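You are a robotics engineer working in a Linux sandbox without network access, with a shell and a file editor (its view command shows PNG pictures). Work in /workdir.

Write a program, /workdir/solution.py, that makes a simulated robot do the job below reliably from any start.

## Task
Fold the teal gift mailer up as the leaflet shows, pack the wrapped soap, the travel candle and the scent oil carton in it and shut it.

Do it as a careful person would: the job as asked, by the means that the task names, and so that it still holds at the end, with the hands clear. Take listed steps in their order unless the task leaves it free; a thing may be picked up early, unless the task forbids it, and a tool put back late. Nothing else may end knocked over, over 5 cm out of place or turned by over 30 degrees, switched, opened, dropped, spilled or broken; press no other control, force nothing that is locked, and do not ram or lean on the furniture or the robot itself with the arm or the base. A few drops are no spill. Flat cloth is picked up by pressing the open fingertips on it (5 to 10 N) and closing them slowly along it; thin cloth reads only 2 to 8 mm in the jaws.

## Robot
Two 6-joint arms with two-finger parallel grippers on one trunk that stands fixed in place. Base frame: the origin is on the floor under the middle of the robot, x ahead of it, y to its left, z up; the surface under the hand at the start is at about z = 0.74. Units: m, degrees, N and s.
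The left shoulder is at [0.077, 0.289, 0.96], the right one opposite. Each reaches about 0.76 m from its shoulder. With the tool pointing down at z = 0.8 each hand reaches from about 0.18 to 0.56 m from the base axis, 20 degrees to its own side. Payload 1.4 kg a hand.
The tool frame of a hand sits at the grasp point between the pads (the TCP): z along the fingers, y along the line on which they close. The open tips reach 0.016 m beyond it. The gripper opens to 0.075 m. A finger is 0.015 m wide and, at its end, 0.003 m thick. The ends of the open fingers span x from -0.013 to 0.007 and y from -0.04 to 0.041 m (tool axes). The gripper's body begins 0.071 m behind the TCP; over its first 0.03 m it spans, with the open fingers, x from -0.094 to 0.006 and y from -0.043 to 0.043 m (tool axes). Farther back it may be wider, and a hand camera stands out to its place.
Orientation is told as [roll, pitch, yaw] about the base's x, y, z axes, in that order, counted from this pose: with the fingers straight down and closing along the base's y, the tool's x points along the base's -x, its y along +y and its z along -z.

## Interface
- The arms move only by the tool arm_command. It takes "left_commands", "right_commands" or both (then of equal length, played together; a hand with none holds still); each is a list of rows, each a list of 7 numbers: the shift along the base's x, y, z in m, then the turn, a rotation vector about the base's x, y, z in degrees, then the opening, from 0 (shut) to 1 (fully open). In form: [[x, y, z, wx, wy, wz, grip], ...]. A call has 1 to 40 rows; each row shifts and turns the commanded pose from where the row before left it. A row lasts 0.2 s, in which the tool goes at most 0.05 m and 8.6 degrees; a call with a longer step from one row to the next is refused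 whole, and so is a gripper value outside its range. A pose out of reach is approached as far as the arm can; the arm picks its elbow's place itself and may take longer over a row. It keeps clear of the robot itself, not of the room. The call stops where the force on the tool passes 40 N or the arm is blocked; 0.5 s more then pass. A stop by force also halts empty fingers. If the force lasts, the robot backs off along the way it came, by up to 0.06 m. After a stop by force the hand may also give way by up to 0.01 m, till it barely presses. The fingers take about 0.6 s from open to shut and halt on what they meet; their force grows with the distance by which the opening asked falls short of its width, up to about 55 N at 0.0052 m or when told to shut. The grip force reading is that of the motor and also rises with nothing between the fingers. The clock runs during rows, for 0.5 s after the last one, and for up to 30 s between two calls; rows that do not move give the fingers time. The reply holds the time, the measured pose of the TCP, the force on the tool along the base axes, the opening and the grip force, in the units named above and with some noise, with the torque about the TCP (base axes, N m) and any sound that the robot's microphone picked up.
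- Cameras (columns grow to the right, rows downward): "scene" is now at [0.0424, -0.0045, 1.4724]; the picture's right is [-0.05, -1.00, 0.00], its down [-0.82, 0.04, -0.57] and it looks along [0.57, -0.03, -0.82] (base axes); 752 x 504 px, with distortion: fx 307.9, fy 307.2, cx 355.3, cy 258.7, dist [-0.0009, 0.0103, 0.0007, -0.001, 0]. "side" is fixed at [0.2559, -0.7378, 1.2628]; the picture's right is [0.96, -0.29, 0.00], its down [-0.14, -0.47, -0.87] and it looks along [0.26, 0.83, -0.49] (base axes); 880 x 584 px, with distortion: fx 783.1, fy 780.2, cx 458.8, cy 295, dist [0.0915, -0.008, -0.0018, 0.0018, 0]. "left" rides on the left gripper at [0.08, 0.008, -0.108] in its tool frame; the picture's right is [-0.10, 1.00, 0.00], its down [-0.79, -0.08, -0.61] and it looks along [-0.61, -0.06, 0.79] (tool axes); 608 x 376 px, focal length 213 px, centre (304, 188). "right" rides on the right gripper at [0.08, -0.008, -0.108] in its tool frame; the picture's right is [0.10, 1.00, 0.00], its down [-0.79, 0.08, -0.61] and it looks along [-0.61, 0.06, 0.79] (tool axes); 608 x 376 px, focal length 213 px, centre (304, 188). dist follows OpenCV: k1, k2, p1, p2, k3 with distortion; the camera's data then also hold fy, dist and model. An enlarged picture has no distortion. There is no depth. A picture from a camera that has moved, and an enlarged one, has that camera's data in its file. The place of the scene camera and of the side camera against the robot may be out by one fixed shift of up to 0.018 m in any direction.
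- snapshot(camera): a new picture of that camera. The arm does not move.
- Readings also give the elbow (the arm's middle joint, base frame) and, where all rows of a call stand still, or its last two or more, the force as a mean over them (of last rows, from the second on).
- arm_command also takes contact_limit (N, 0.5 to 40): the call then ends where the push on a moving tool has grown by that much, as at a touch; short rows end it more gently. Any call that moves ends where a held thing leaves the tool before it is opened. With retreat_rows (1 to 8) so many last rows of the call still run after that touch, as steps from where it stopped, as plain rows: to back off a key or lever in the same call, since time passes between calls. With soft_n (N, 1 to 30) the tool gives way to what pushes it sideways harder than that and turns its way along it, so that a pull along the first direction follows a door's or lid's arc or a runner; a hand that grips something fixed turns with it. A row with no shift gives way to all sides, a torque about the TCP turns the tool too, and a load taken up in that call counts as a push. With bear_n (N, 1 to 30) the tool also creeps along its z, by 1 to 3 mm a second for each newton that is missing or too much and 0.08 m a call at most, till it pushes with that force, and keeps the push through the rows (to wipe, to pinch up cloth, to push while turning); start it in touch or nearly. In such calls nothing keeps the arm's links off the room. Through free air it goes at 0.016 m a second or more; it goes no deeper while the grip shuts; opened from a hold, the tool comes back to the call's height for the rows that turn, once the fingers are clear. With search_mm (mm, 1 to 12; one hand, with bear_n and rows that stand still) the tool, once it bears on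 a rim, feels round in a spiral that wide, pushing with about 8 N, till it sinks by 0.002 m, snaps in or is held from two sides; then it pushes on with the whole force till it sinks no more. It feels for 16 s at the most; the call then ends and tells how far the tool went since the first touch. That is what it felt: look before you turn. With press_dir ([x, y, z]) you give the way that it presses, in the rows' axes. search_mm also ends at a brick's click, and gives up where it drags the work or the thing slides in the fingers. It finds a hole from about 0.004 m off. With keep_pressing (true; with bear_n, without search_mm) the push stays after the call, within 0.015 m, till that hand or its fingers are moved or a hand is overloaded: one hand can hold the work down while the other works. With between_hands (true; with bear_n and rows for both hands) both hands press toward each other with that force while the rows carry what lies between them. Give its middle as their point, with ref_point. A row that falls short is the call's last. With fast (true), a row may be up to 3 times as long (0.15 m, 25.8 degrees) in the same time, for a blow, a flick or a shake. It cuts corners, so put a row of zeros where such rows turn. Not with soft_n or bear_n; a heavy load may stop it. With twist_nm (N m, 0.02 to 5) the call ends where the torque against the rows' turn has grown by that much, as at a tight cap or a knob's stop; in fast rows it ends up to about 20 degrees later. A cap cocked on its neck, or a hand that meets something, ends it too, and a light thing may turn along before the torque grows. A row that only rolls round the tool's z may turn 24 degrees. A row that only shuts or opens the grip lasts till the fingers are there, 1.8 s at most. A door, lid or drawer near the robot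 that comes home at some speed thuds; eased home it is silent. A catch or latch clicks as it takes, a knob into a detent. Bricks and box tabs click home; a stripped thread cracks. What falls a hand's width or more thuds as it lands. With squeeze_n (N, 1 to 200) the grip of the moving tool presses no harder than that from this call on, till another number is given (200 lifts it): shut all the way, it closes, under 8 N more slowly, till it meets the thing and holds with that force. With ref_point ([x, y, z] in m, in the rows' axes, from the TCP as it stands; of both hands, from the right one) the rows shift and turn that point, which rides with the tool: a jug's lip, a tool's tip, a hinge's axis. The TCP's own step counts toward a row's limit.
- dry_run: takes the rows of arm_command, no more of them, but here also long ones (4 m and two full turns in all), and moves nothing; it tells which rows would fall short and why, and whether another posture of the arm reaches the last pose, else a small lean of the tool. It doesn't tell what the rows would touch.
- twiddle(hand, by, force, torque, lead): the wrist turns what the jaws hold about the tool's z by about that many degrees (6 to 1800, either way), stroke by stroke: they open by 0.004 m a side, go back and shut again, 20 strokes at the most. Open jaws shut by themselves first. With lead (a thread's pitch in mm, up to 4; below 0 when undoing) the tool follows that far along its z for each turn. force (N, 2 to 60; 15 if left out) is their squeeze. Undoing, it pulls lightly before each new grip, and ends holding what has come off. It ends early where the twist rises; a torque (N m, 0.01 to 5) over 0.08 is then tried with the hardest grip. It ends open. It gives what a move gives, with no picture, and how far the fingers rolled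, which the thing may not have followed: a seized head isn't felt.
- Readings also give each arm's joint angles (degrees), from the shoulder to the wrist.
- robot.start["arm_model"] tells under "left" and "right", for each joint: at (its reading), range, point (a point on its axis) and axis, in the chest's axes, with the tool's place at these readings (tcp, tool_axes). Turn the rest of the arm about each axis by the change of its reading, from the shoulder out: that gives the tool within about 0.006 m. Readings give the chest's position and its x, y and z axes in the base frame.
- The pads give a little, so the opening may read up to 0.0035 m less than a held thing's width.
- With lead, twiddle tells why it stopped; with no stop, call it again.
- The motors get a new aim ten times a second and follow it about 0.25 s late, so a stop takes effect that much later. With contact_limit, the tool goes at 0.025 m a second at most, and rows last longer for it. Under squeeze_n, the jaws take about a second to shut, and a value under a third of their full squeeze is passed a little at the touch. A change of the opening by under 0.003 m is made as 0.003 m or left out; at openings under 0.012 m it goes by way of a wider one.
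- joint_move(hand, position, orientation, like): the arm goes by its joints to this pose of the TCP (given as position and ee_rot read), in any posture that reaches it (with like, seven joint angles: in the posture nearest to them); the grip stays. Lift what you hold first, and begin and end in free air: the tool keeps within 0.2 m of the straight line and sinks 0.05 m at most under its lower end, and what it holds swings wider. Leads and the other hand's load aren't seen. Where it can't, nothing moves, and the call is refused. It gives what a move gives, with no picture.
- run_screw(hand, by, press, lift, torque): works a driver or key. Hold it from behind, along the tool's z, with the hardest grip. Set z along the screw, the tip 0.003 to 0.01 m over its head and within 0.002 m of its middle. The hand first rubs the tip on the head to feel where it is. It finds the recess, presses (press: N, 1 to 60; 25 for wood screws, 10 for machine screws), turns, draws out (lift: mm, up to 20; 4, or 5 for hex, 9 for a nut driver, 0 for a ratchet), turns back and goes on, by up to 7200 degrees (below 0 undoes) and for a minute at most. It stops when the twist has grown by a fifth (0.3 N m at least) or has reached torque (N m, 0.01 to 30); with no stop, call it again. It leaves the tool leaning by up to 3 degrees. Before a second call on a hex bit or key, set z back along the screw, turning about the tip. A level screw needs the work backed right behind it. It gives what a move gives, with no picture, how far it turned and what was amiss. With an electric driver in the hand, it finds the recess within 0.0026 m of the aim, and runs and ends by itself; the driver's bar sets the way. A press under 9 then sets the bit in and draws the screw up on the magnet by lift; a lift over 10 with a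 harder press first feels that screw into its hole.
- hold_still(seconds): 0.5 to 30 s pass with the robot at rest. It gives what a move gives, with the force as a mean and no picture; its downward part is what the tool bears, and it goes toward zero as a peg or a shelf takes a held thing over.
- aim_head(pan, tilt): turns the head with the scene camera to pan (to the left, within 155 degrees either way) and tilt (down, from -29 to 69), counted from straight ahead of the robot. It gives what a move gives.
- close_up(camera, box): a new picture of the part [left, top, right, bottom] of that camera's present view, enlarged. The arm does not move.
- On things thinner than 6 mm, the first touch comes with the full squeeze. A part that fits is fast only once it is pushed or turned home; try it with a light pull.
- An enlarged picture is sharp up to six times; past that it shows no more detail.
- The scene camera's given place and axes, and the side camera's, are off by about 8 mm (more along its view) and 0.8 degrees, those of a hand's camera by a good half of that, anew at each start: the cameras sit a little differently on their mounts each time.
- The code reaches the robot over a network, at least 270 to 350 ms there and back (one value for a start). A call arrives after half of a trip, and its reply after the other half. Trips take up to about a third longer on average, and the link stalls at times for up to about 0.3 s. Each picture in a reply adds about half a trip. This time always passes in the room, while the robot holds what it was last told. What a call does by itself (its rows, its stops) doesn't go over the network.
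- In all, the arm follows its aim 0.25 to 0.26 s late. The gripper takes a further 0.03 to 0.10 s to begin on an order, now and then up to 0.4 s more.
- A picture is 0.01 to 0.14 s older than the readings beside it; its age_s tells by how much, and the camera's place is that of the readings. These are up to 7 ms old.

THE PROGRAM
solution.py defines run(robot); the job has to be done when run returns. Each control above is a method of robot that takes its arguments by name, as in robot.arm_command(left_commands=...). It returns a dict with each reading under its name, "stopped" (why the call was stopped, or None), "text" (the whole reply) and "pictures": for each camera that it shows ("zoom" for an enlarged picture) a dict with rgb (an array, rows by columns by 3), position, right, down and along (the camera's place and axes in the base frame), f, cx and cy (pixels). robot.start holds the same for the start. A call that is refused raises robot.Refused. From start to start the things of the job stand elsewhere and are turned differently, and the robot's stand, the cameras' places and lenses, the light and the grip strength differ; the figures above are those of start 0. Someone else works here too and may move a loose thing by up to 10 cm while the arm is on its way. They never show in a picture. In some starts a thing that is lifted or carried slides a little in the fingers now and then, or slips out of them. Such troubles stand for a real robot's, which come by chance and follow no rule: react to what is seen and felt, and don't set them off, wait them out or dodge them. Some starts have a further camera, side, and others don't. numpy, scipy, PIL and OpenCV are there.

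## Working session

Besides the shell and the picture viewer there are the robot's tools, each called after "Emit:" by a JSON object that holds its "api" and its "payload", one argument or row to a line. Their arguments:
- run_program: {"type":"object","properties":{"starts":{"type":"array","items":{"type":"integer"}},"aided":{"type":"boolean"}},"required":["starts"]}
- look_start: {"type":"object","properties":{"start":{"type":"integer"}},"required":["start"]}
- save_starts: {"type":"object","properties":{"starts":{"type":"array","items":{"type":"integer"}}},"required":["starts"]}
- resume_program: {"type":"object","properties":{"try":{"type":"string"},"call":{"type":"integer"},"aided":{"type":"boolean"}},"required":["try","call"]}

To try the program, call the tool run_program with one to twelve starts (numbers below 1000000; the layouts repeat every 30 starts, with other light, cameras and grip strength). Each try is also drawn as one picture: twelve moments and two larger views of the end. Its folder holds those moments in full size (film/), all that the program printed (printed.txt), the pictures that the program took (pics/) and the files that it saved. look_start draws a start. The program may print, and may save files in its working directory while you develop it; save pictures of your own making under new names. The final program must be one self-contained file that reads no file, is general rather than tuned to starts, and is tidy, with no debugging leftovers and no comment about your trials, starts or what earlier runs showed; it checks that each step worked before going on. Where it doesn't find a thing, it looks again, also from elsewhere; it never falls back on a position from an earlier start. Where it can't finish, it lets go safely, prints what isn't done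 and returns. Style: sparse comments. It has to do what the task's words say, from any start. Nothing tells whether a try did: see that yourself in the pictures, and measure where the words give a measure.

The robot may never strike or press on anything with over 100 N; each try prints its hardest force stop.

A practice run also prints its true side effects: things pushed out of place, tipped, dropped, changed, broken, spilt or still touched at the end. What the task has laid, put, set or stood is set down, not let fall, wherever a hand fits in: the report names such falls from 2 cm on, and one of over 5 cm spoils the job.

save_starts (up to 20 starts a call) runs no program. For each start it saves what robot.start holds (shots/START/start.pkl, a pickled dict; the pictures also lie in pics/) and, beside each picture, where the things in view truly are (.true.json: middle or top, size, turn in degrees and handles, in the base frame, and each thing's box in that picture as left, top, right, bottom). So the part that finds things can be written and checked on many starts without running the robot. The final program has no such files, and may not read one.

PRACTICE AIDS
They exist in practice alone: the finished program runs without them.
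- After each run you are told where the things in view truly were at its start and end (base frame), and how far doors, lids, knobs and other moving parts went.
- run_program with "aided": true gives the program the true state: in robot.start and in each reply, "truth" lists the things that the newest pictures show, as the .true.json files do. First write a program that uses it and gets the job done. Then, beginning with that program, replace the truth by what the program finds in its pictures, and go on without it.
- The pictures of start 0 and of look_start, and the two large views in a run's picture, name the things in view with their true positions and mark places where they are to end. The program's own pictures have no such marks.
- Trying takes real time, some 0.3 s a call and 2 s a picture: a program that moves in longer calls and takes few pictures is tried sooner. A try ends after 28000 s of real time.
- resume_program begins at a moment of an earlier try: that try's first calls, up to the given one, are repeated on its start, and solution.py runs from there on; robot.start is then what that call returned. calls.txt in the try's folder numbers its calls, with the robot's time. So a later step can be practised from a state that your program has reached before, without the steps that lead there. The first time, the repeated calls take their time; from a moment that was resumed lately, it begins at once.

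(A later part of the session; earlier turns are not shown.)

```bash
cd /workdir && cat src/d.py src/e.py
```

```text
# ---------------------------------------------------------------- pictures

MAP_CORNER, CELL = vec(-300, -700), 4


class View:
    """A picture with its camera."""

    def __init__(self, picture):
        self.rgb = picture['rgb'].astype('float32')
        self.rot = Rotation.from_matrix(np.c_[picture['right'], picture['down'], picture['along']]).as_matrix()
        self.eye = 1e3 * np.array(picture['position'])
        self.f, self.centre = picture['f'], vec(picture['cx'], picture['cy'])
        self.size = vec(*self.rgb.shape[1::-1])
        red, green, blue = self.colours = cv2.GaussianBlur(self.rgb, (0, 0), 0.8).transpose(2, 0, 1)
        self.teal = ((green + blue) / 2 - red > 0.2 * green + 3) & (green > 0.8 * blue)
        wood = (red > green) & (green > 1.1 * blue) & (red > np.percentile(red, 70))
        # This mix of colours is zero both on the table and on the card's dark cut edges.
        self.card = green - red * (np.median(green[wood] / red[wood]) if wood.sum() > 100 else 0.82)

    def tint(self):
        """Red over green, green over blue and brightness: as logarithms, and against those of the table."""
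        red, green, blue = self.colours + 2
        tint = np.log(np.stack([red / green, green / blue, green], -1))
        wood = (red > green) & (green > 1.1 * blue) & (red < 250)
        return tint - np.median(tint[wood & (red >= np.median(red[wood]))], 0) if wood.any() else tint

    def rays(self, pixels):
        """A point on the line of sight of each pixel."""
        return self.eye + np.c_[pixels - self.centre, np.full(len(pixels), self.f)] @ self.rot.T

    def project(self, points):
        seen = (points - self.eye) @ self.rot
        return self.centre + self.f * seen[..., :2] / np.maximum(seen[..., 2:], 1e-3)

    def shows(self, pixels, border=3):
        return ((pixels > border) & (pixels < self.size - 1 - border)).all(-1)

    def from_above(self, image, height=TABLE):
        """An image in this view as a map of a level plane: rows run along x, columns along y."""
        x, y = np.meshgrid(*(np.arange(a, a + 1400, CELL) for a in MAP_CORNER), indexing='ij')
        grid = self.project(np.stack([x, y, np.full(x.shape, height)], -1)).astype('float32')
        return cv2.remap(image.astype('float32'), grid, None, cv2.INTER_LINEAR)

    def onto(self, points, height=TABLE):
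        """Where on a level plane these points seem to be."""
        return self.eye + (points - self.eye) * (height - self.eye[2]) / (points[..., 2:] - self.eye[2])


def filled(polygons, size):
    image = np.zeros(size, 'uint8')
    for corners in polygons:
        cv2.fillPoly(image, [np.round(16 * corners).astype('int32')], 1, shift=4)
    return image


def silhouette(mailer, view):
    return filled([view.project(c) for c in mailer.corners() if ((c - view.eye) @ view.rot[:, 2]).min() > 15],
                  view.teal.shape)


def sample(image, pixels, order=1):
    return map_coordinates(image, [pixels[..., 1], pixels[..., 0]], order=order, mode='nearest')


def first_hits(frames, eye, points):
    """For the rays from the eye through the points: how far along (1 at the point) each panel is met."""
    hits = np.full((len(PANELS), len(points)), np.inf)
    for row, (name, panel) in zip(hits, PANELS.items()):
        rot, shift = frames[name]
        origin, rays = (eye - shift) @ rot, (points - eye) @ rot
        share = (CARD / 2 - origin[2]) / np.where(abs(rays[:, 2]) < 1e-9, 1e-9, rays[:, 2])
        inside = ((origin[:2] + share[:, None] * rays[:, :2]) @ panel.normals.T < panel.limits).all(1)
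        row[inside & (share > 0)] = share[inside & (share > 0)]
    return hits


def outline_marks(mailer, view):
    """Points on those panel edges that should show, with the direction off the card in the picture."""
    frames, order = mailer.frames(), list(PANELS)
    points, outs, faces, cuts, owners = [], [], [], [], []
    for name in mailer.exposed():
        (rot, shift), marks = frames[name], PANELS[name].marks
        middle = marks[:, :3] @ rot.T + shift
        face = np.sign((view.eye - middle) @ rot[:, 2])[:, None] * rot[:, 2]
        points.append(middle + face * CARD / 2)
        outs.append(marks[:, 3:6] @ rot.T)
        faces.append(face)
        cuts.append(marks[:, 6] > 0)
        owners.append(np.full(len(marks), order.index(name)))
    points, outs, faces, cuts, owners = map(np.concatenate, (points, outs, faces, cuts, owners))
    pixels = view.project(points)
    along = view.project(points + 0.1 * np.cross(faces, outs)) - pixels
    normals = along[:, ::-1] * [1, -1] / (np.linalg.norm(along, axis=1)[:, None] + 1e-12)
    spread = ((view.project(points + 0.1 * outs) - pixels) * normals).sum(1) * 10
    normals *= np.sign(spread)[:, None]
    rim = ((view.project(points - CARD * faces) - pixels) * normals).sum(1)
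    depth = (points - view.eye) @ view.rot[:, 2]
    hidden = first_hits(frames, view.eye, points)
    hidden[owners, np.arange(len(points))] = np.inf
    beyond = points + np.c_[normals, np.zeros(len(points))] @ view.rot.T * np.maximum(2.5, 2 * depth / view.f)[:, None]
    bare = np.isinf(first_hits(frames, view.eye, beyond)).all(0)
    keep = (view.shows(pixels) & (depth > 30) & (hidden.min(0) > 1 - 1 / np.maximum(depth, 1))
            & (abs(spread) * depth / view.f > 0.12) & (bare | cuts & (rim > 0.6)))
    return points[keep], pixels[keep], normals[keep], owners[keep]


def edge_strength(view, pixels, normals, offsets):
    """How sharply the card ends at each offset (in pixels, half a pixel apart) from each mark."""
    steps = np.arange(offsets[0] - 1.5, offsets[-1] + 1.1, 0.5)
    places = pixels[:, None] + steps[:, None] * normals[:, None]
    card = sample(view.card, places)
    return (card[:, 1:-4] - card[:, 5:]) / (abs(card[:, :-5]) + 15) * sample(view.teal, places[:, :-5], 0), card


def match_edges(view, pixels, normals, reach):
    """For each mark, how far off the card's edge is found, and whether it is found at all."""
    offsets = np.arange(-reach - 0.5, reach + 0.6, 0.5)
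    strength, card = edge_strength(view, pixels, normals, offsets)
    drop = (card[:, 1:-4] - card[:, 5:]) * (strength > 0.1)
    best = np.argmax(drop * np.exp(-0.4 * (offsets / reach) ** 2), 1)
    found = (best > 0) & (best < len(offsets) - 1)
    rows, best = np.arange(len(best)), np.clip(best, 1, len(offsets) - 2)
    a, b, c = (drop[rows, best + k] for k in (-1, 0, 1))
    fine = np.clip(0.5 * (a - c) / np.minimum(a - 2 * b + c, -1e-6), -1, 1)
    return offsets[best] + 0.5 * fine, found & (strength[rows, best] > 0.14)


def fit_edges(mailer, view, reaches, camera=None, place=None, creases=None):
    """Draw the model onto the card's edges. The arguments give the leeway of the camera (degrees, mm),
    of the mailer's place and of the creases. Returns the share and the number of marks that fit."""
    creases, order = creases or {}, list(PANELS)
    leeway = np.r_[np.repeat(camera or (), 3), place or (), list(creases.values())]
    moved = np.zeros(len(leeway))
    for reach in reaches:
        points, pixels, normals, owners = outline_marks(mailer, view)
        if len(points) < 10:
            return 0.0, 0
        misses, found = match_edges(view, pixels, normals, reach)
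        seen = (points - view.eye) @ view.rot
        pull = np.c_[normals, -(normals * seen[:, :2]).sum(1) / seen[:, 2]] * view.f / seen[:, 2:] @ view.rot.T
        columns, frames = [], mailer.frames()
        if camera:
            columns += [*-np.radians(np.cross(points - view.eye, pull)).T, *-pull.T]
        if place:
            columns += [*pull.T[:2], np.radians(np.cross(points - mailer.at(0, 0, 0), pull)[:, 2])]
        for name in creases:
            (rot, shift), panel = frames[name], PANELS[name]
            lever = np.cross(points - (rot @ panel.crease + shift), pull) @ rot @ panel.axis
            columns.append(np.radians(lever) * np.isin(owners, [order.index(n) for n in carried_by(name)]))
        jacobian, step = np.array(columns).T, np.zeros(len(leeway))
        prior = (max(0.7, reach / 3) / leeway) ** 2
        for _ in range(5):
            weights = found / (1 + ((misses - jacobian @ step) / max(0.6, reach / 5)) ** 2)
            step = np.linalg.solve(jacobian.T @ (jacobian * weights[:, None]) + np.diag(prior),
                                   jacobian.T @ (weights * misses) - prior * moved)
        good = found & (abs(misses - jacobian @ step) < 1.2)
        moved += step
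        if camera:
            view.rot, view.eye, step = from_rotvec(step[:3]) @ view.rot, view.eye + step[3:6], step[6:]
        if place:
            mailer.place, step = mailer.place + step[:3], step[3:]
        for name, change in zip(creases, step):
            mailer.angles[name] = min(mailer.angles[name] + change, MOST.get(name, 130))
    return good.mean(), int(good.sum())


def agreement(mailer, view):
    """How well the model explains a picture, and which panels have edges that are not where they should be."""
    _, pixels, normals, owners = outline_marks(mailer, view)
    misses, found = match_edges(view, pixels, normals, 2)
    good = found & (abs(misses) < 1.5)
    area = (silhouette(mailer, view) != view.teal).sum() * (np.linalg.norm(mailer.at(0, 0, 0) - view.eye) / view.f) ** 2
    amiss = [name for i, name in enumerate(PANELS) if good[owners == i].sum() < 0.6 * (owners == i).sum()]
    return good.sum() - 0.5 * (~good).sum() - area / 40, amiss


def read_creases(mailer, view, creases):
    """Fit the mailer's place and creases to a picture, searching for panels that are not where expected."""
    def settled(start, reaches, names):
        fit_edges(start, view, reaches, place=(3, 3, 1.5), creases={name: 8 for name in names})
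        return start

    expected, mailer = mailer.angles, settled(mailer.folded({}), [14, 9, 5, 3, 2], creases)

    def merit(m):
        return agreement(m, view)[0] - sum(min(abs(m.angles[n] - expected[n]), 30) for n in creases) / 15

    for name in creases:
        group = [n for n in carried_by(name) if n in creases]
        if set(agreement(mailer, view)[1]) & set(carried_by(name)):
            starts = [{name: angle} for angle in range(-30 * (len(group) == 1), MOST.get(name, 121), 12)]
            if name[0] == 'outer':
                starts += [{(n, name[1]): k * angle for n, angle in ROLL.items()} for k in np.arange(0, 1.01, 0.1)]
            mailer = max([mailer] + [settled(mailer.folded(s), [14, 7, 3], group) for s in starts], key=merit)
    return settled(mailer, [4, 2, 2], creases)


def read_lid(mailer, view):
    """The angles of lid and tuck flap in a picture from aside."""
    def settled(lid, tuck):
        shape = mailer.folded({'lid': lid, 'tuck': tuck})
        fit_edges(shape, view, [5, 3, 2], place=(2, 2, 0.5), creases={'lid': 4, 'tuck': 8})
        return shape

    starts = [(90, 88), (83, 90), (76, 90)] + [(lid, 60) for lid in range(6, 75, 8)]
    best = max((settled(*start) for start in starts), key=lambda shape: agreement(shape, view)[0])
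    return {name: best.angles[name] for name in ('lid', 'tuck')}


def find_mailer(view, mailer, turns, reach):
    """The rough place of the mailer in its present shape, and how well that shape fits there."""
    teal, best = view.from_above(view.teal), (-1, None)
    cells = MAP_CORNER + CELL * (np.indices(np.array(teal.shape) - 160).transpose(1, 2, 0) + 80)
    near = (np.linalg.norm(cells - mailer.place[:2], axis=2) < reach).astype('uint8')
    for change in turns:
        turned = Mailer(mailer.place + change * EZ, mailer.angles)
        shape = filled([(view.onto(c) - turned.at(0, 0, 0))[:, 1::-1] / CELL + 80 for c in turned.corners()], (161, 161))
        weights = ((2.0 * shape - cv2.dilate(shape, np.ones((11, 11)))) / shape.sum()).astype('float32')
        _, score, _, (column, row) = cv2.minMaxLoc(cv2.matchTemplate(teal, weights, cv2.TM_CCORR), near)
        best = max(best, (score, (*cells[row, column], wrap(turned.place[2]))))
    return Mailer(best[1], mailer.angles), best[0]


class Table:
    """Where the table's front edge is, and how much bare table there is around each point."""

    def __init__(self, view, mailer):
        rgb = cv2.GaussianBlur(view.from_above(view.rgb), (0, 0), 0.7) + 1
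        own = cv2.dilate(view.from_above(silhouette(mailer, view)), np.ones((5, 5))) > 0.1
        near = cv2.dilate(own.astype('uint8'), np.ones((41, 41))) > 0
        ratio = np.log(rgb / np.median(rgb[near & ~own & (rgb[..., 0] > 1.35 * rgb[..., 2])], 0))
        bare = own | (np.ptp(ratio, axis=2) < 0.22) & (ratio.mean(2) > -0.5)
        bare = cv2.morphologyEx(bare.astype('uint8'), cv2.MORPH_CLOSE, np.ones((3, 3)))
        row, column = ((mailer.place[:2] - MAP_CORNER) / CELL).astype(int)
        edge = row - np.argmax(bare[row::-1, max(0, column - 70):column + 50].mean(1) < 0.45)
        bare[:edge + 7] = 1
        self.edge = MAP_CORNER[0] + CELL * edge
        self.room = CELL * cv2.distanceTransform(bare, cv2.DIST_L2, 5)

    def clearance(self, points):
        return sample(self.room, (points[:, 1::-1] - MAP_CORNER[::-1]) / CELL).min()


def slide_onto_card(mailer, view, reach=60):
    """Turn a camera that is some degrees out till the model roughly covers the card in its picture."""
    shape = silhouette(mailer, view)
    lit = view.rgb.max(2) > 0.4 * np.percentile(view.rgb, 80)
    evidence = np.pad(np.where(view.teal, 1, -1.0 * lit).astype('float32'), reach)
    spot = cv2.minMaxLoc(cv2.matchTemplate(evidence, shape.astype('float32') - 0.5, cv2.TM_CCORR))[3]
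    right, down = np.degrees((vec(*spot) - reach) / view.f)
    view.rot = view.rot @ from_rotvec([down, -right, 0])


def find_fingertip(rgb, pixel, reach=26):
    """The top of the dark finger whose tip is expected near this pixel."""
    left, top = np.round(pixel - reach).astype(int)
    patch = cv2.resize(rgb[top:top + 2 * reach + 12, left:left + 2 * reach].max(2), None, fx=4, fy=4)
    dark = patch < (np.percentile(patch[-40:], 8) + np.median(patch[:40])) / 2
    count, labels, stats, _ = cv2.connectedComponentsWithStats(dark.astype('uint8'))
    if count < 2:
        return None
    rows, columns = np.nonzero(labels == 1 + np.argmax(stats[1:, 4]))
    near = rows < rows.min() + 6
    if rows.min() == 0 or np.ptp(columns[near]) > 40:
        return None
    return vec(left, top) + (vec(columns[near].mean(), rows.min() - 0.5) + 0.5) / 4 - 0.5


# ---------------------------------------------------------------- calibration

FINGER_CORNER = vec(6.5, 2.0, 16) - TIP  # the corner of a finger that its camera sees uppermost


class Sighting:
    """One picture of the flat blank from a hand, with the arm's readings."""

    def __init__(self, picture, q, reading, gap):
        self.view, self.q, self.gap = View(picture), q, gap
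        tip, rot = reading
        self.lens = rot.T @ self.view.rot, (self.view.eye - tip) @ rot

    def mount(self, arm):
        return self.lens[0] @ from_rotvec(arm.lens_turn), self.lens[1] + arm.lens_shift

    def expected(self, arm):
        (tip, rot, _, _), (lens_rot, lens_at) = arm.true(self.q), self.mount(arm)
        return rot @ lens_rot, tip + rot @ lens_at

    def fingertip(self, arm, sign):
        lens_rot, lens_at = self.mount(arm)
        seen = (FINGER_CORNER * [1, sign, 1] + sign * self.gap / 2 * EY - lens_at) @ lens_rot
        return self.view.centre + self.view.f * seen[:2] / seen[2]

    def misfit(self, arm):
        rot, eye = self.expected(arm)
        tip_in_camera = -self.lens[1] @ self.lens[0]
        return np.r_[to_rotvec(self.view.rot @ rot.T) / 0.15,
                     (self.view.eye - eye + (self.view.rot - rot) @ tip_in_camera) / 0.7]


def fit_arm(arm, sightings, fingertips=()):
    """Joint offsets, base shift and camera mount that explain the pictures. Returns the misfit of each."""
    leeway = np.r_[1.5, 0.7, 0.7, 3, 3, 3, [15] * 3, [0.5] * 3, [5] * 3]

    def misfits(x):
        arm.offsets, arm.shift, arm.lens_turn, arm.lens_shift = np.split(x * leeway, [6, 9, 12])
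        return np.concatenate([s.misfit(arm) for s in sightings] + [x] + [
            (s.fingertip(arm, sign) - pixel) / 0.3 for s, sign, pixel in fingertips])

    x = np.r_[arm.offsets, arm.shift, arm.lens_turn, arm.lens_shift] / leeway
    for tolerance in (1e3, 10, 3, 3):
        errors = misfits(x)
        jacobian = np.array([(misfits(x + 1e-4 * e) - errors) / 1e-4 for e in np.eye(len(x))]).T
        weights = (1 + (errors / tolerance) ** 2) ** -0.5
        x = x - np.linalg.lstsq(jacobian * weights[:, None], errors * weights, rcond=None)[0]
    misfits(x)
    return [abs(s.misfit(arm)).max() for s in sightings]


def find_fingertips(arm, sightings):
    found = []
    for signs, group in (((0,), [s for s in sightings if s.gap < 3]), (SIDES, [s for s in sightings if s.gap > 70])):
        if len(group) > 1:
            rgb = np.max([s.view.rgb for s in group], 0)
            found += [(group[0], sign, find_fingertip(rgb, group[0].fingertip(arm, sign))) for sign in signs]
    return [f for f in found if f[2] is not None]


def locate_camera(arm, sighting, mailer, rough):
    """Find the hand's camera against the blank; False if the picture does not tell."""
    view = sighting.view
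    view.rot, view.eye = sighting.expected(arm)
    if rough:
        slide_onto_card(mailer, view)
    share, count = fit_edges(mailer, view, [20, 20, 16, 12, 8, 6, 4, 3, 2, 2], camera=(3, 15))
    return share > 0.4 and count > 90
```

```bash
cd /workdir && cat src/f.py src/g.py
```

```text
# ---------------------------------------------------------------- looking and moving about

# Where a hand looks at the blank from: along its reach, across it, height; lean back, lean aside, roll.
LOOKOUTS = [(-40, 0, 170, 10, 0, 0), (-60, 60, 110, 35, 25, 50), (20, 40, 70, 10, 35, -70),
            (-110, 0, 80, 42, 0, 0), (-20, -50, 90, 25, -30, -60), (-60, -40, 100, 15, -25, 75),
            (0, 0, 130, 20, 10, 30), (-70, 20, 120, 25, -10, -30)]


def posture(back=0.0, aside=0.0, roll=0.0):
    """Tool axes for a hand that leans toward -X and toward +Y, with its jaws turned from Y by roll."""
    along = -unit([-np.tan(np.radians(back)), np.tan(np.radians(aside)), 1])
    across = unit(np.cross(turn(EZ, roll) @ EY, along))
    return np.c_[across, np.cross(along, across), along]


def slant(side, toward, rise):
    """Tool axes for a low hand that comes from its side, swung toward -X and raised over the table."""
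    return turn(EZ, side * toward) @ posture(0, side * (90 - rise))


class Station:
    """The robot at its table: both hands, the head's camera and what is known of the mailer."""

    def __init__(self, robot):
        self.robot, self.hands = robot, Hands(robot)
        self.mailer = self.scene = self.table = self.last_look = None
        self.tabs = {s: 0 for s in SIDES}
        self.head_turn, self.head_shift = np.eye(3), np.zeros(3)

    def home(self, side):
        return Way((250, 460 if side == LEFT else -420, 920), DOWN)

    def park(self, *sides):
        ways = {s: Way(*self.hands.pose(s), self.hands.gaps[s]) for s in sides}
        self.hands.move({s: [way.but(max(0, TABLE + 120 - way.tip[2]) * EZ), self.home(s).but(gap=way.gap)]
                         for s, way in ways.items()}, step=45)

    def withdraw(self, side):
        """Let go and back the hand out along its fingers."""
        hands = self.hands
        way = Way(*hands.pose(side), hands.gaps[side])
        if hands.gap(side) > way.gap + 1.5:
            way.gap = hands.gap(side) + 14
        out = way.but(-60 * way.rot[:, 2])
        hands.move({side: [way] * 3 + [out, out.but(max(0, TABLE + 100 - out.tip[2]) * EZ)]}, step=25, squeeze_n=200)

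    def get_clear(self):
        self.hands.carrying = False
        waiting = sorted(SIDES, key=lambda s: -self.hands.tip(s)[2])
        for _ in range(8):
            side = waiting.pop(0)
            try:
                if self.hands.tip(side)[2] < TABLE + 150:
                    self.withdraw(side)
                self.park(side)
            except Halted:
                waiting.append(side)
            if not waiting:
                return

    def corrected(self, picture):
        view = View(picture)
        view.rot, view.eye = self.head_turn @ view.rot, view.eye + self.head_shift
        return view

    def close_up(self, box):
        view = self.corrected(self.robot.close_up(camera='scene', box=box)['pictures']['zoom'])
        view.box = box
        return view

    def hand_view(self, side):
        hands = self.hands
        picture = hands.note(self.robot.snapshot(camera=NAME[side]))['pictures'][NAME[side]]
        sighting = Sighting(picture, hands.joints(side), hands.reading(side), hands.gap(side))
        sighting.view.rot, sighting.view.eye = sighting.expected(hands.arms[side])
        return sighting.view

    def enlarge(self, points, border=30):
        """A close-up from the head's camera that takes in these points."""
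        pixels, size = self.scene.project(np.array(points)), self.scene.size
        middle = (pixels.max(0) + pixels.min(0)) / 2
        half = size * np.clip(((np.ptp(pixels, axis=0) / 2 + border * self.scene.f / 800) / size).max(), 0.085, 0.5)
        middle = np.clip(middle, half, size - half)
        return self.close_up([int(v) for v in np.r_[middle - half, middle + half]])

    def picture_of(self, mailer, border=30):
        return self.enlarge(np.vstack(mailer.corners()), border)

    def survey(self):
        """Find the flat blank and set the head's camera right by it."""
        for pan in (6, 30, -20):
            self.hands.note(self.robot.aim_head(pan=pan, tilt=60))
            self.head_turn, self.head_shift = np.eye(3), np.zeros(3)
            self.scene = View(self.robot.snapshot(camera='scene')['pictures']['scene'])
            mailer, score = find_mailer(self.scene, Mailer((400, 100, 0)), range(-180, 180, 4), 450)
            if score < 0.6:
                continue
            view = self.picture_of(mailer)
            rot, eye = view.rot, view.eye
            fit_edges(mailer, view, [20, 12, 8, 6], place=(20, 20, 5))
            share, count = fit_edges(mailer, view, [8, 5, 3, 2, 2], camera=(1, 10))
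            if share > 0.7 and count > 200:
                self.mailer, self.head_turn, self.head_shift = mailer, view.rot @ rot.T, view.eye - eye
                self.table = Table(self.overview(), mailer)
                return
        raise GiveUp('the flat mailer was not found')

    def lookout(self, side, spec, gap):
        arm, (along, across, height, back, aside, roll) = self.hands.arms[side], spec
        out = self.mailer.at(20, 0, 0) - arm.points[0]
        facing = turn(EZ, np.degrees(np.arctan2(out[1], out[0])))
        rot, distance = facing @ posture(back, side * aside, side * roll), np.hypot(*out[:2]) + along
        for _ in range(12):
            tip = vec(*arm.points[0][:2], TABLE) + facing @ vec(distance, side * across, height)
            if arm.margin(Way(tip, rot)) > 5:
                return Way(tip, rot, gap)
            distance += 25 * np.sign(430 - distance)
        return None

    def calibrate_arm(self, side):
        """Learn how the arm truly stands from its own camera's pictures of the blank."""
        hands, arm, sightings = self.hands, self.hands.arms[side], []
        for i, spec in enumerate(LOOKOUTS):
            way = self.lookout(side, spec, 0.0 if i % 2 else FULL_GAP)
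            if way is None or len(sightings) >= 6:
                continue
            hands.move({side: way}, step=45, rest=3)
            picture = hands.note(self.robot.snapshot(camera=NAME[side]))['pictures'][NAME[side]]
            hands.trim(side)
            sighting = Sighting(picture, hands.joints(side), hands.reading(side), hands.gap(side))
            if locate_camera(arm, sighting, self.mailer, rough=len(sightings) < 2):
                sightings.append(sighting)
                fit_arm(arm, sightings)
        self.park(side)
        fingertips = find_fingertips(arm, sightings)
        misfits = fit_arm(arm, sightings, fingertips)
        say('calibrated', side, np.round(misfits, 1), len(fingertips), arm.offsets, arm.shift, arm.lens_shift)  # dev
        return len(fingertips) > 0 and sum(m < 5 for m in misfits) >= 5

    def calibrate(self):
        for _ in range(4):
            try:
                self.park(*SIDES)
                self.survey()
                if all(map(self.calibrate_arm, SIDES)) and fit_edges(
                        self.mailer, self.picture_of(self.mailer), [2], place=(0.1, 0.1, 0.1))[0] > 0.7:
                    return
            except Halted as why:
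                say('   HALTED', why)  # dev
                self.get_clear()
        raise GiveUp('the arms could not be calibrated')

    def overview(self):
        self.scene = self.corrected(self.robot.snapshot(camera='scene')['pictures']['scene'])
        return self.scene

    def look(self, before):
        """With the hands out of the way, see where the mailer is and how it is folded now."""
        m = self.mailer
        fixed = [(name, s) for s in SIDES if self.tabs[s] for name in (*ROLL, 'front ear', 'back ear')]
        fixed += ['base'] + ['front', 'back'] * all(self.tabs.values())
        creases = [name for name in PANELS if name not in fixed]
        for attempt in range(4):
            view = self.enlarge(np.vstack(m.corners() + Mailer(m.place, before.angles).corners()), 40)
            dev_keep(self, view, m, before, creases)  # dev
            m = read_creases(m, view, creases)
            share, count = fit_edges(m, view, [2], place=(0.1, 0.1, 0.1))
            dev_seen(self, m, view, share, count)  # dev
            if share > 0.4 and count > 50:
                self.mailer, self.last_look = m, view
                return
            m = find_mailer(self.overview(), before if attempt % 2 else self.mailer, range(-45, 46, 3), 170)[0]
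        raise GiveUp('the mailer is not to be seen')

    def confirm(self):
        """Make sure that no card has turned up where there was none at the last look."""
        view = self.close_up(self.last_look.box)
        scale = view.f / np.linalg.norm(self.mailer.at(0, 0, 0) - view.eye)
        known = cv2.dilate(self.last_look.teal.astype('uint8'), np.ones((int(8 * scale),) * 2))
        fresh = cv2.morphologyEx((view.teal > known).astype('uint8'), cv2.MORPH_OPEN, np.ones((3, 3)))
        if fresh.sum() > 100 * scale ** 2: say('   confirm', fresh.sum() / scale ** 2)  # dev
        if fresh.sum() > 900 * scale ** 2:
            raise Halted('the mailer has moved')

# ---------------------------------------------------------------- handling the card


def jut(rot, direction):
    """How far the end of a finger stands out from its middle in a direction."""
    x, y, z = direction @ rot
    return max(6.2 * x, -4.5 * x) + 1.3 * (1 - z)


def pressing(point, rot, force=0.0):
    return Way(point + jut(rot, -EZ) * EZ, rot, 0, -force * EZ)


def behind(mailer, name, point, rot, push=0.0, draw=0.0, clear=0.0):
    """A fingertip on the outside of a panel, pushing it in and toward its crease."""
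    (axes, shift), outward = mailer.frames()[name], PANELS[name].outward
    normal = axes[:, 2]
    return Way(axes @ vec(*point, 0) + shift - (jut(rot, normal) + clear) * normal, rot, 0,
               push * normal - draw * axes @ outward)


def moment(name, angle, rest):
    """Roughly what it takes, in N mm, to bend a crease from its rest to an angle."""
    kind = name if isinstance(name, str) else name[0]
    limit = {'front': 230, 'back': 230, 'lid': 170, 'tuck': 160, 'front ear': 50, 'back ear': 50}.get(kind, 105)
    return limit * np.clip((angle - rest) / max(12, 0.7 * rest), 0, 1)


def rest_after(peak):
    """The angle to which a crease springs back."""
    return max(0.0, 0.6 * (peak - 16))


def first_fit(options, margin):
    """The first option with a good margin of reach, or else the best one."""
    best = (-np.inf, None)
    for option in options:
        best = max(best, (margin(option), option), key=lambda pair: pair[0])
        if best[0] > 6:
            break
    if best[0] < 2: say('   posture', best[1] if isinstance(best[1], tuple) else '', best[0])  # dev
    return best[1]


class Handler(Station):
    untouched = False  # nothing has been folded since the last look

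    def easiest(self, side, options, ways):
        return first_fit(options, lambda option: min(map(self.hands.arms[side].margin, ways(option))))

    def stance(self, side, postures, point, force=0.0, height=CARD):
        """Tool axes with which a fingertip can bear on a point of the mailer."""
        m = self.mailer
        return m.rot @ posture(*self.easiest(
            side, postures, lambda p: [pressing(m.at(*point, height), m.rot @ posture(*p), force)]))

    def travel(self, side, way, height=90):
        """Go to a waypoint by way of a safe height."""
        tip, rot = self.hands.pose(side)
        level = max(TABLE + height, min(tip[2], way.tip[2]))
        self.hands.move({side: [Way((*tip[:2], max(level, tip[2])), rot, self.hands.gaps[side]),
                                way.but(max(0, level - way.tip[2]) * EZ), way]}, rest=2)
        self.hands.trim(side)
        if self.untouched:
            self.confirm()

    def press(self, spots, force):
        """Set fingertips on the card and bear down: spots gives a point and tool axes for each hand."""
        for side, (point, rot) in spots.items():
            self.travel(side, pressing(point + 8 * EZ, rot))
        self.hands.move({s: [pressing(p - 2 * EZ, rot)] * 2 + [pressing(p, rot, force)]
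                         for s, (p, rot) in spots.items()}, step=8)

    def hold(self, side, point, postures, force, height=CARD):
        self.press({side: (self.mailer.at(*point, height), self.stance(side, postures, point, force, height))}, force)

    def lift_off(self, *sides, height=30):
        ways = {s: Way(*self.hands.pose(s), self.hands.gaps[s]) for s in sides}
        self.hands.move({s: [way, way.but(height * EZ)] for s, way in ways.items()})

    def pry(self, side, name, edge, span, rot, top):
        """Bend a flat flap up with one hand: one finger bears on the card behind the crease, the
        other takes the flap by its cut edge, and the hand rocks over the first."""
        hands, panel = self.hands, PANELS[name]
        out, axis = self.mailer.rot @ panel.outward, self.mailer.rot @ panel.axis
        pivot = self.mailer.at(*edge, CARD + jut(rot, -EZ)) - span * out

        def rocked(angle, lift, gap, inner=0.0, outer=0.0):
            half = turn(axis, angle) @ out * (gap / 2 + 1)
            return Way(pivot + half + lift * EZ, turn(axis, angle) @ rot, gap,
                       -(inner + outer) * EZ, (inner - outer) * np.cross(half, EZ))

        wide = span + 5
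        self.travel(side, rocked(-2.3, 6, wide))
        hands.move({side: [rocked(-2.3, -2, wide)] * 2 + [rocked(-2.3, 0, wide, 22, 5)]}, step=6)
        hands.move({side: rocked(-2.3, 0, span - 1, 22, 5).but(gap=0)}, squeeze_n=12, rest=7)
        tr(self, f'pinched {hands.gap(side):.1f}', side)  # dev
        hands.move({side: [rocked(a, 0, span - 1, 25, -min(3, a / 4)).but(gap=0) for a in np.linspace(0, top, 8)]})
        tr(self, f'rocked {hands.gap(side):.1f}', side)  # dev
        hands.move({side: [rocked(top, 0, span - 1, 12).but(gap=span + 12)] * 2 + [
            rocked(top / 2, 0, span + 12, 4), rocked(top / 2, 50, span + 12)]}, squeeze_n=200)

    def sweep(self, side, path, angles, most=4.0):
        """Follow path(angle, extra push) through the angles, pushing harder where the fingertip falls behind."""
        extra, self.untouched = 0.0, False
        for start, end in zip(angles, angles[1:]):
            steps = np.linspace(start, end, 4)[1:]
            for _ in range(3):
                self.hands.move({side: [path(a, extra) for a in steps]}, step=12)
                way = path(end, 0.0)
                lag = (way.tip - self.hands.tip(side)) @ unit(path(end, 1.0).force - way.force)
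                extra, steps = np.clip(extra + 0.15 * lag, 0, most), [end]
                trace(self, f'  a{end:.0f} extra {extra:.1f}', side, way)  # dev
                if lag < 5:
                    break

    def follow(self, side, ways, most):
        """Take the fingertip through the waypoints, with more force where it is held back. Returns its last lag."""
        hands, extra, self.untouched = self.hands, np.zeros(3), False
        for way in ways:
            for _ in range(3):
                hands.move({side: way.but(force=way.force + extra)}, step=10)
                lag = way.tip - hands.tip(side)
                extra = np.clip(extra + 0.11 * lag, -most, most)
                trace(self, f'  gap {way.gap:.0f} extra {extra @ self.mailer.rot}', side, way)  # dev
                if np.linalg.norm(lag) < 5.5:
                    break
            if np.linalg.norm(lag) > 16:
                break
        return np.linalg.norm(lag)

    def on_wall(self, side, place, lean, down=0.0):
        """Jaws shut on the top of a side wall."""
        m = Mailer(place)
        return Way(m.at(-12, 90 * side, 39), m.rot @ posture(lean), 0, -down * EZ)

    def grip_wall(self, side, down, *places):
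        """Take the box by a side wall, in a way that also suits these other places."""
        place = self.mailer.place
        lean = self.easiest(side, (33, 39, 44), lambda b: [self.on_wall(side, p, b, down) for p in (place, *places)])
        way = self.on_wall(side, place, lean)
        self.travel(side, way.but(38 * EZ, gap=30), height=110)
        self.hands.move({side: way.but(gap=30)}, step=15, rest=1)
        self.hands.move({side: way}, squeeze_n=25, rest=5)
        if not 6 < self.hands.gap(side) < 12:
            raise Halted('the wall is not in the jaws')
        self.hands.move({side: self.on_wall(side, place, lean, down)}, step=8)
        return lean

    def let_go_wall(self, side):
        way = Way(*self.hands.pose(side), 28)
        self.hands.move({side: [way.but(gap=0), way, way, way.but(-45 * way.rot[:, 2]), way.but(
            -45 * way.rot[:, 2] + 50 * EZ)]}, step=20, squeeze_n=200)

    def slide_box(self, route):
        """Slide the box along a list of places, held by a side wall."""
        side = max(SIDES, key=lambda s: min(self.hands.arms[s].margin(self.on_wall(s, p, 36))
                                            for p in (route[0], route[-1])))
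        lean = self.grip_wall(side, 1.0, route[-1])
        self.hands.move({side: [self.on_wall(side, p, lean, 1.0) for p in route]}, step=15, rest=2)
        self.let_go_wall(side)
        self.mailer.place = route[-1].copy()

    def slide_blank(self, route, force=6):
        """Slide the unfolded mailer along a list of places, with a fingertip on each side panel."""
        def ways(side, lean, places):
            rot = posture(lean[0], side * lean[1], side * lean[2])
            return [pressing(Mailer(place).at(-10, 118 * side, CARD), rot, force) for place in places]

        leans = ((10, 15, 0), (15, 30, -45), (25, 38, -45), (0, 15, -60), (-12, 15, -80), (-22, 10, -80))
        paths = {s: ways(s, self.easiest(s, leans, lambda lean: ways(s, lean, route[::2] + route[-1:])), route)
                 for s in SIDES}
        self.press({s: (self.mailer.at(-10, 118 * s, CARD), path[0].rot) for s, path in paths.items()}, force)
        self.hands.move({s: [b.but(force=b.force + (0.42 * force + 2) * unit(b.tip - a.tip)) for a, b in zip(path, path[1:])]
                         for s, path in paths.items()}, step=15, rest=1)
        self.lift_off(*SIDES)
        self.mailer.place = route[-1].copy()

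    def route(self, ideal, room):
        """A way over the bare table to the best place for the work, or None if the mailer lies well enough.
        Each row of ideal gives a y, and the x and heading that suit the arms there."""
        m, table = self.mailer, self.table
        foot = np.vstack([PANELS[n].marks[::2, :3] @ rot.T + shift for n, (rot, shift) in m.frames().items()])
        foot = m.local(foot[foot[:, 2] < TABLE + 65])
        shift, (ys, xs, headings) = np.mean([arm.shift for arm in self.hands.arms.values()], 0), np.array(ideal).T

        def clearance(place):
            return table.clearance(foot @ turn(EZ, place[2]).T + place)

        def cost(place):
            x, y = place[:2] - shift[:2]
            overhang = max(0, table.edge + 95 - place[0])
            return (((x - np.interp(y, ys, xs)) / 22) ** 2 + ((place[2] - np.interp(y, ys, headings)) / 4.5) ** 2
                    + ((y - ys[0]) / 60) ** 2 + (overhang / 8) ** 2)

        now = clearance(m.place)
        places = np.mgrid[340:500:8, 20:360:8, -6:26:2].reshape(3, -1).T.astype(float)
        for goal in sorted(places, key=cost):
            if cost(m.place) + max(0, 0.6 * room - now) / 4 < 1.15 * cost(goal) + 1.5:
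                return None
            for detour in (0, 40, 80, 130) if clearance(goal) >= room else ():
                stops = [m.place, m.place + detour * EY, goal + detour * EY, goal]
                route = [m.place] + [p for a, b in zip(stops, stops[1:]) for p in np.linspace(
                    a, b, int(np.ceil(np.linalg.norm((b - a) * [1, 1, 3]) / 25)) + 1)[1:]]
                if min(map(clearance, route)) >= min(now - 3, 8):
                    return route
        return None
```

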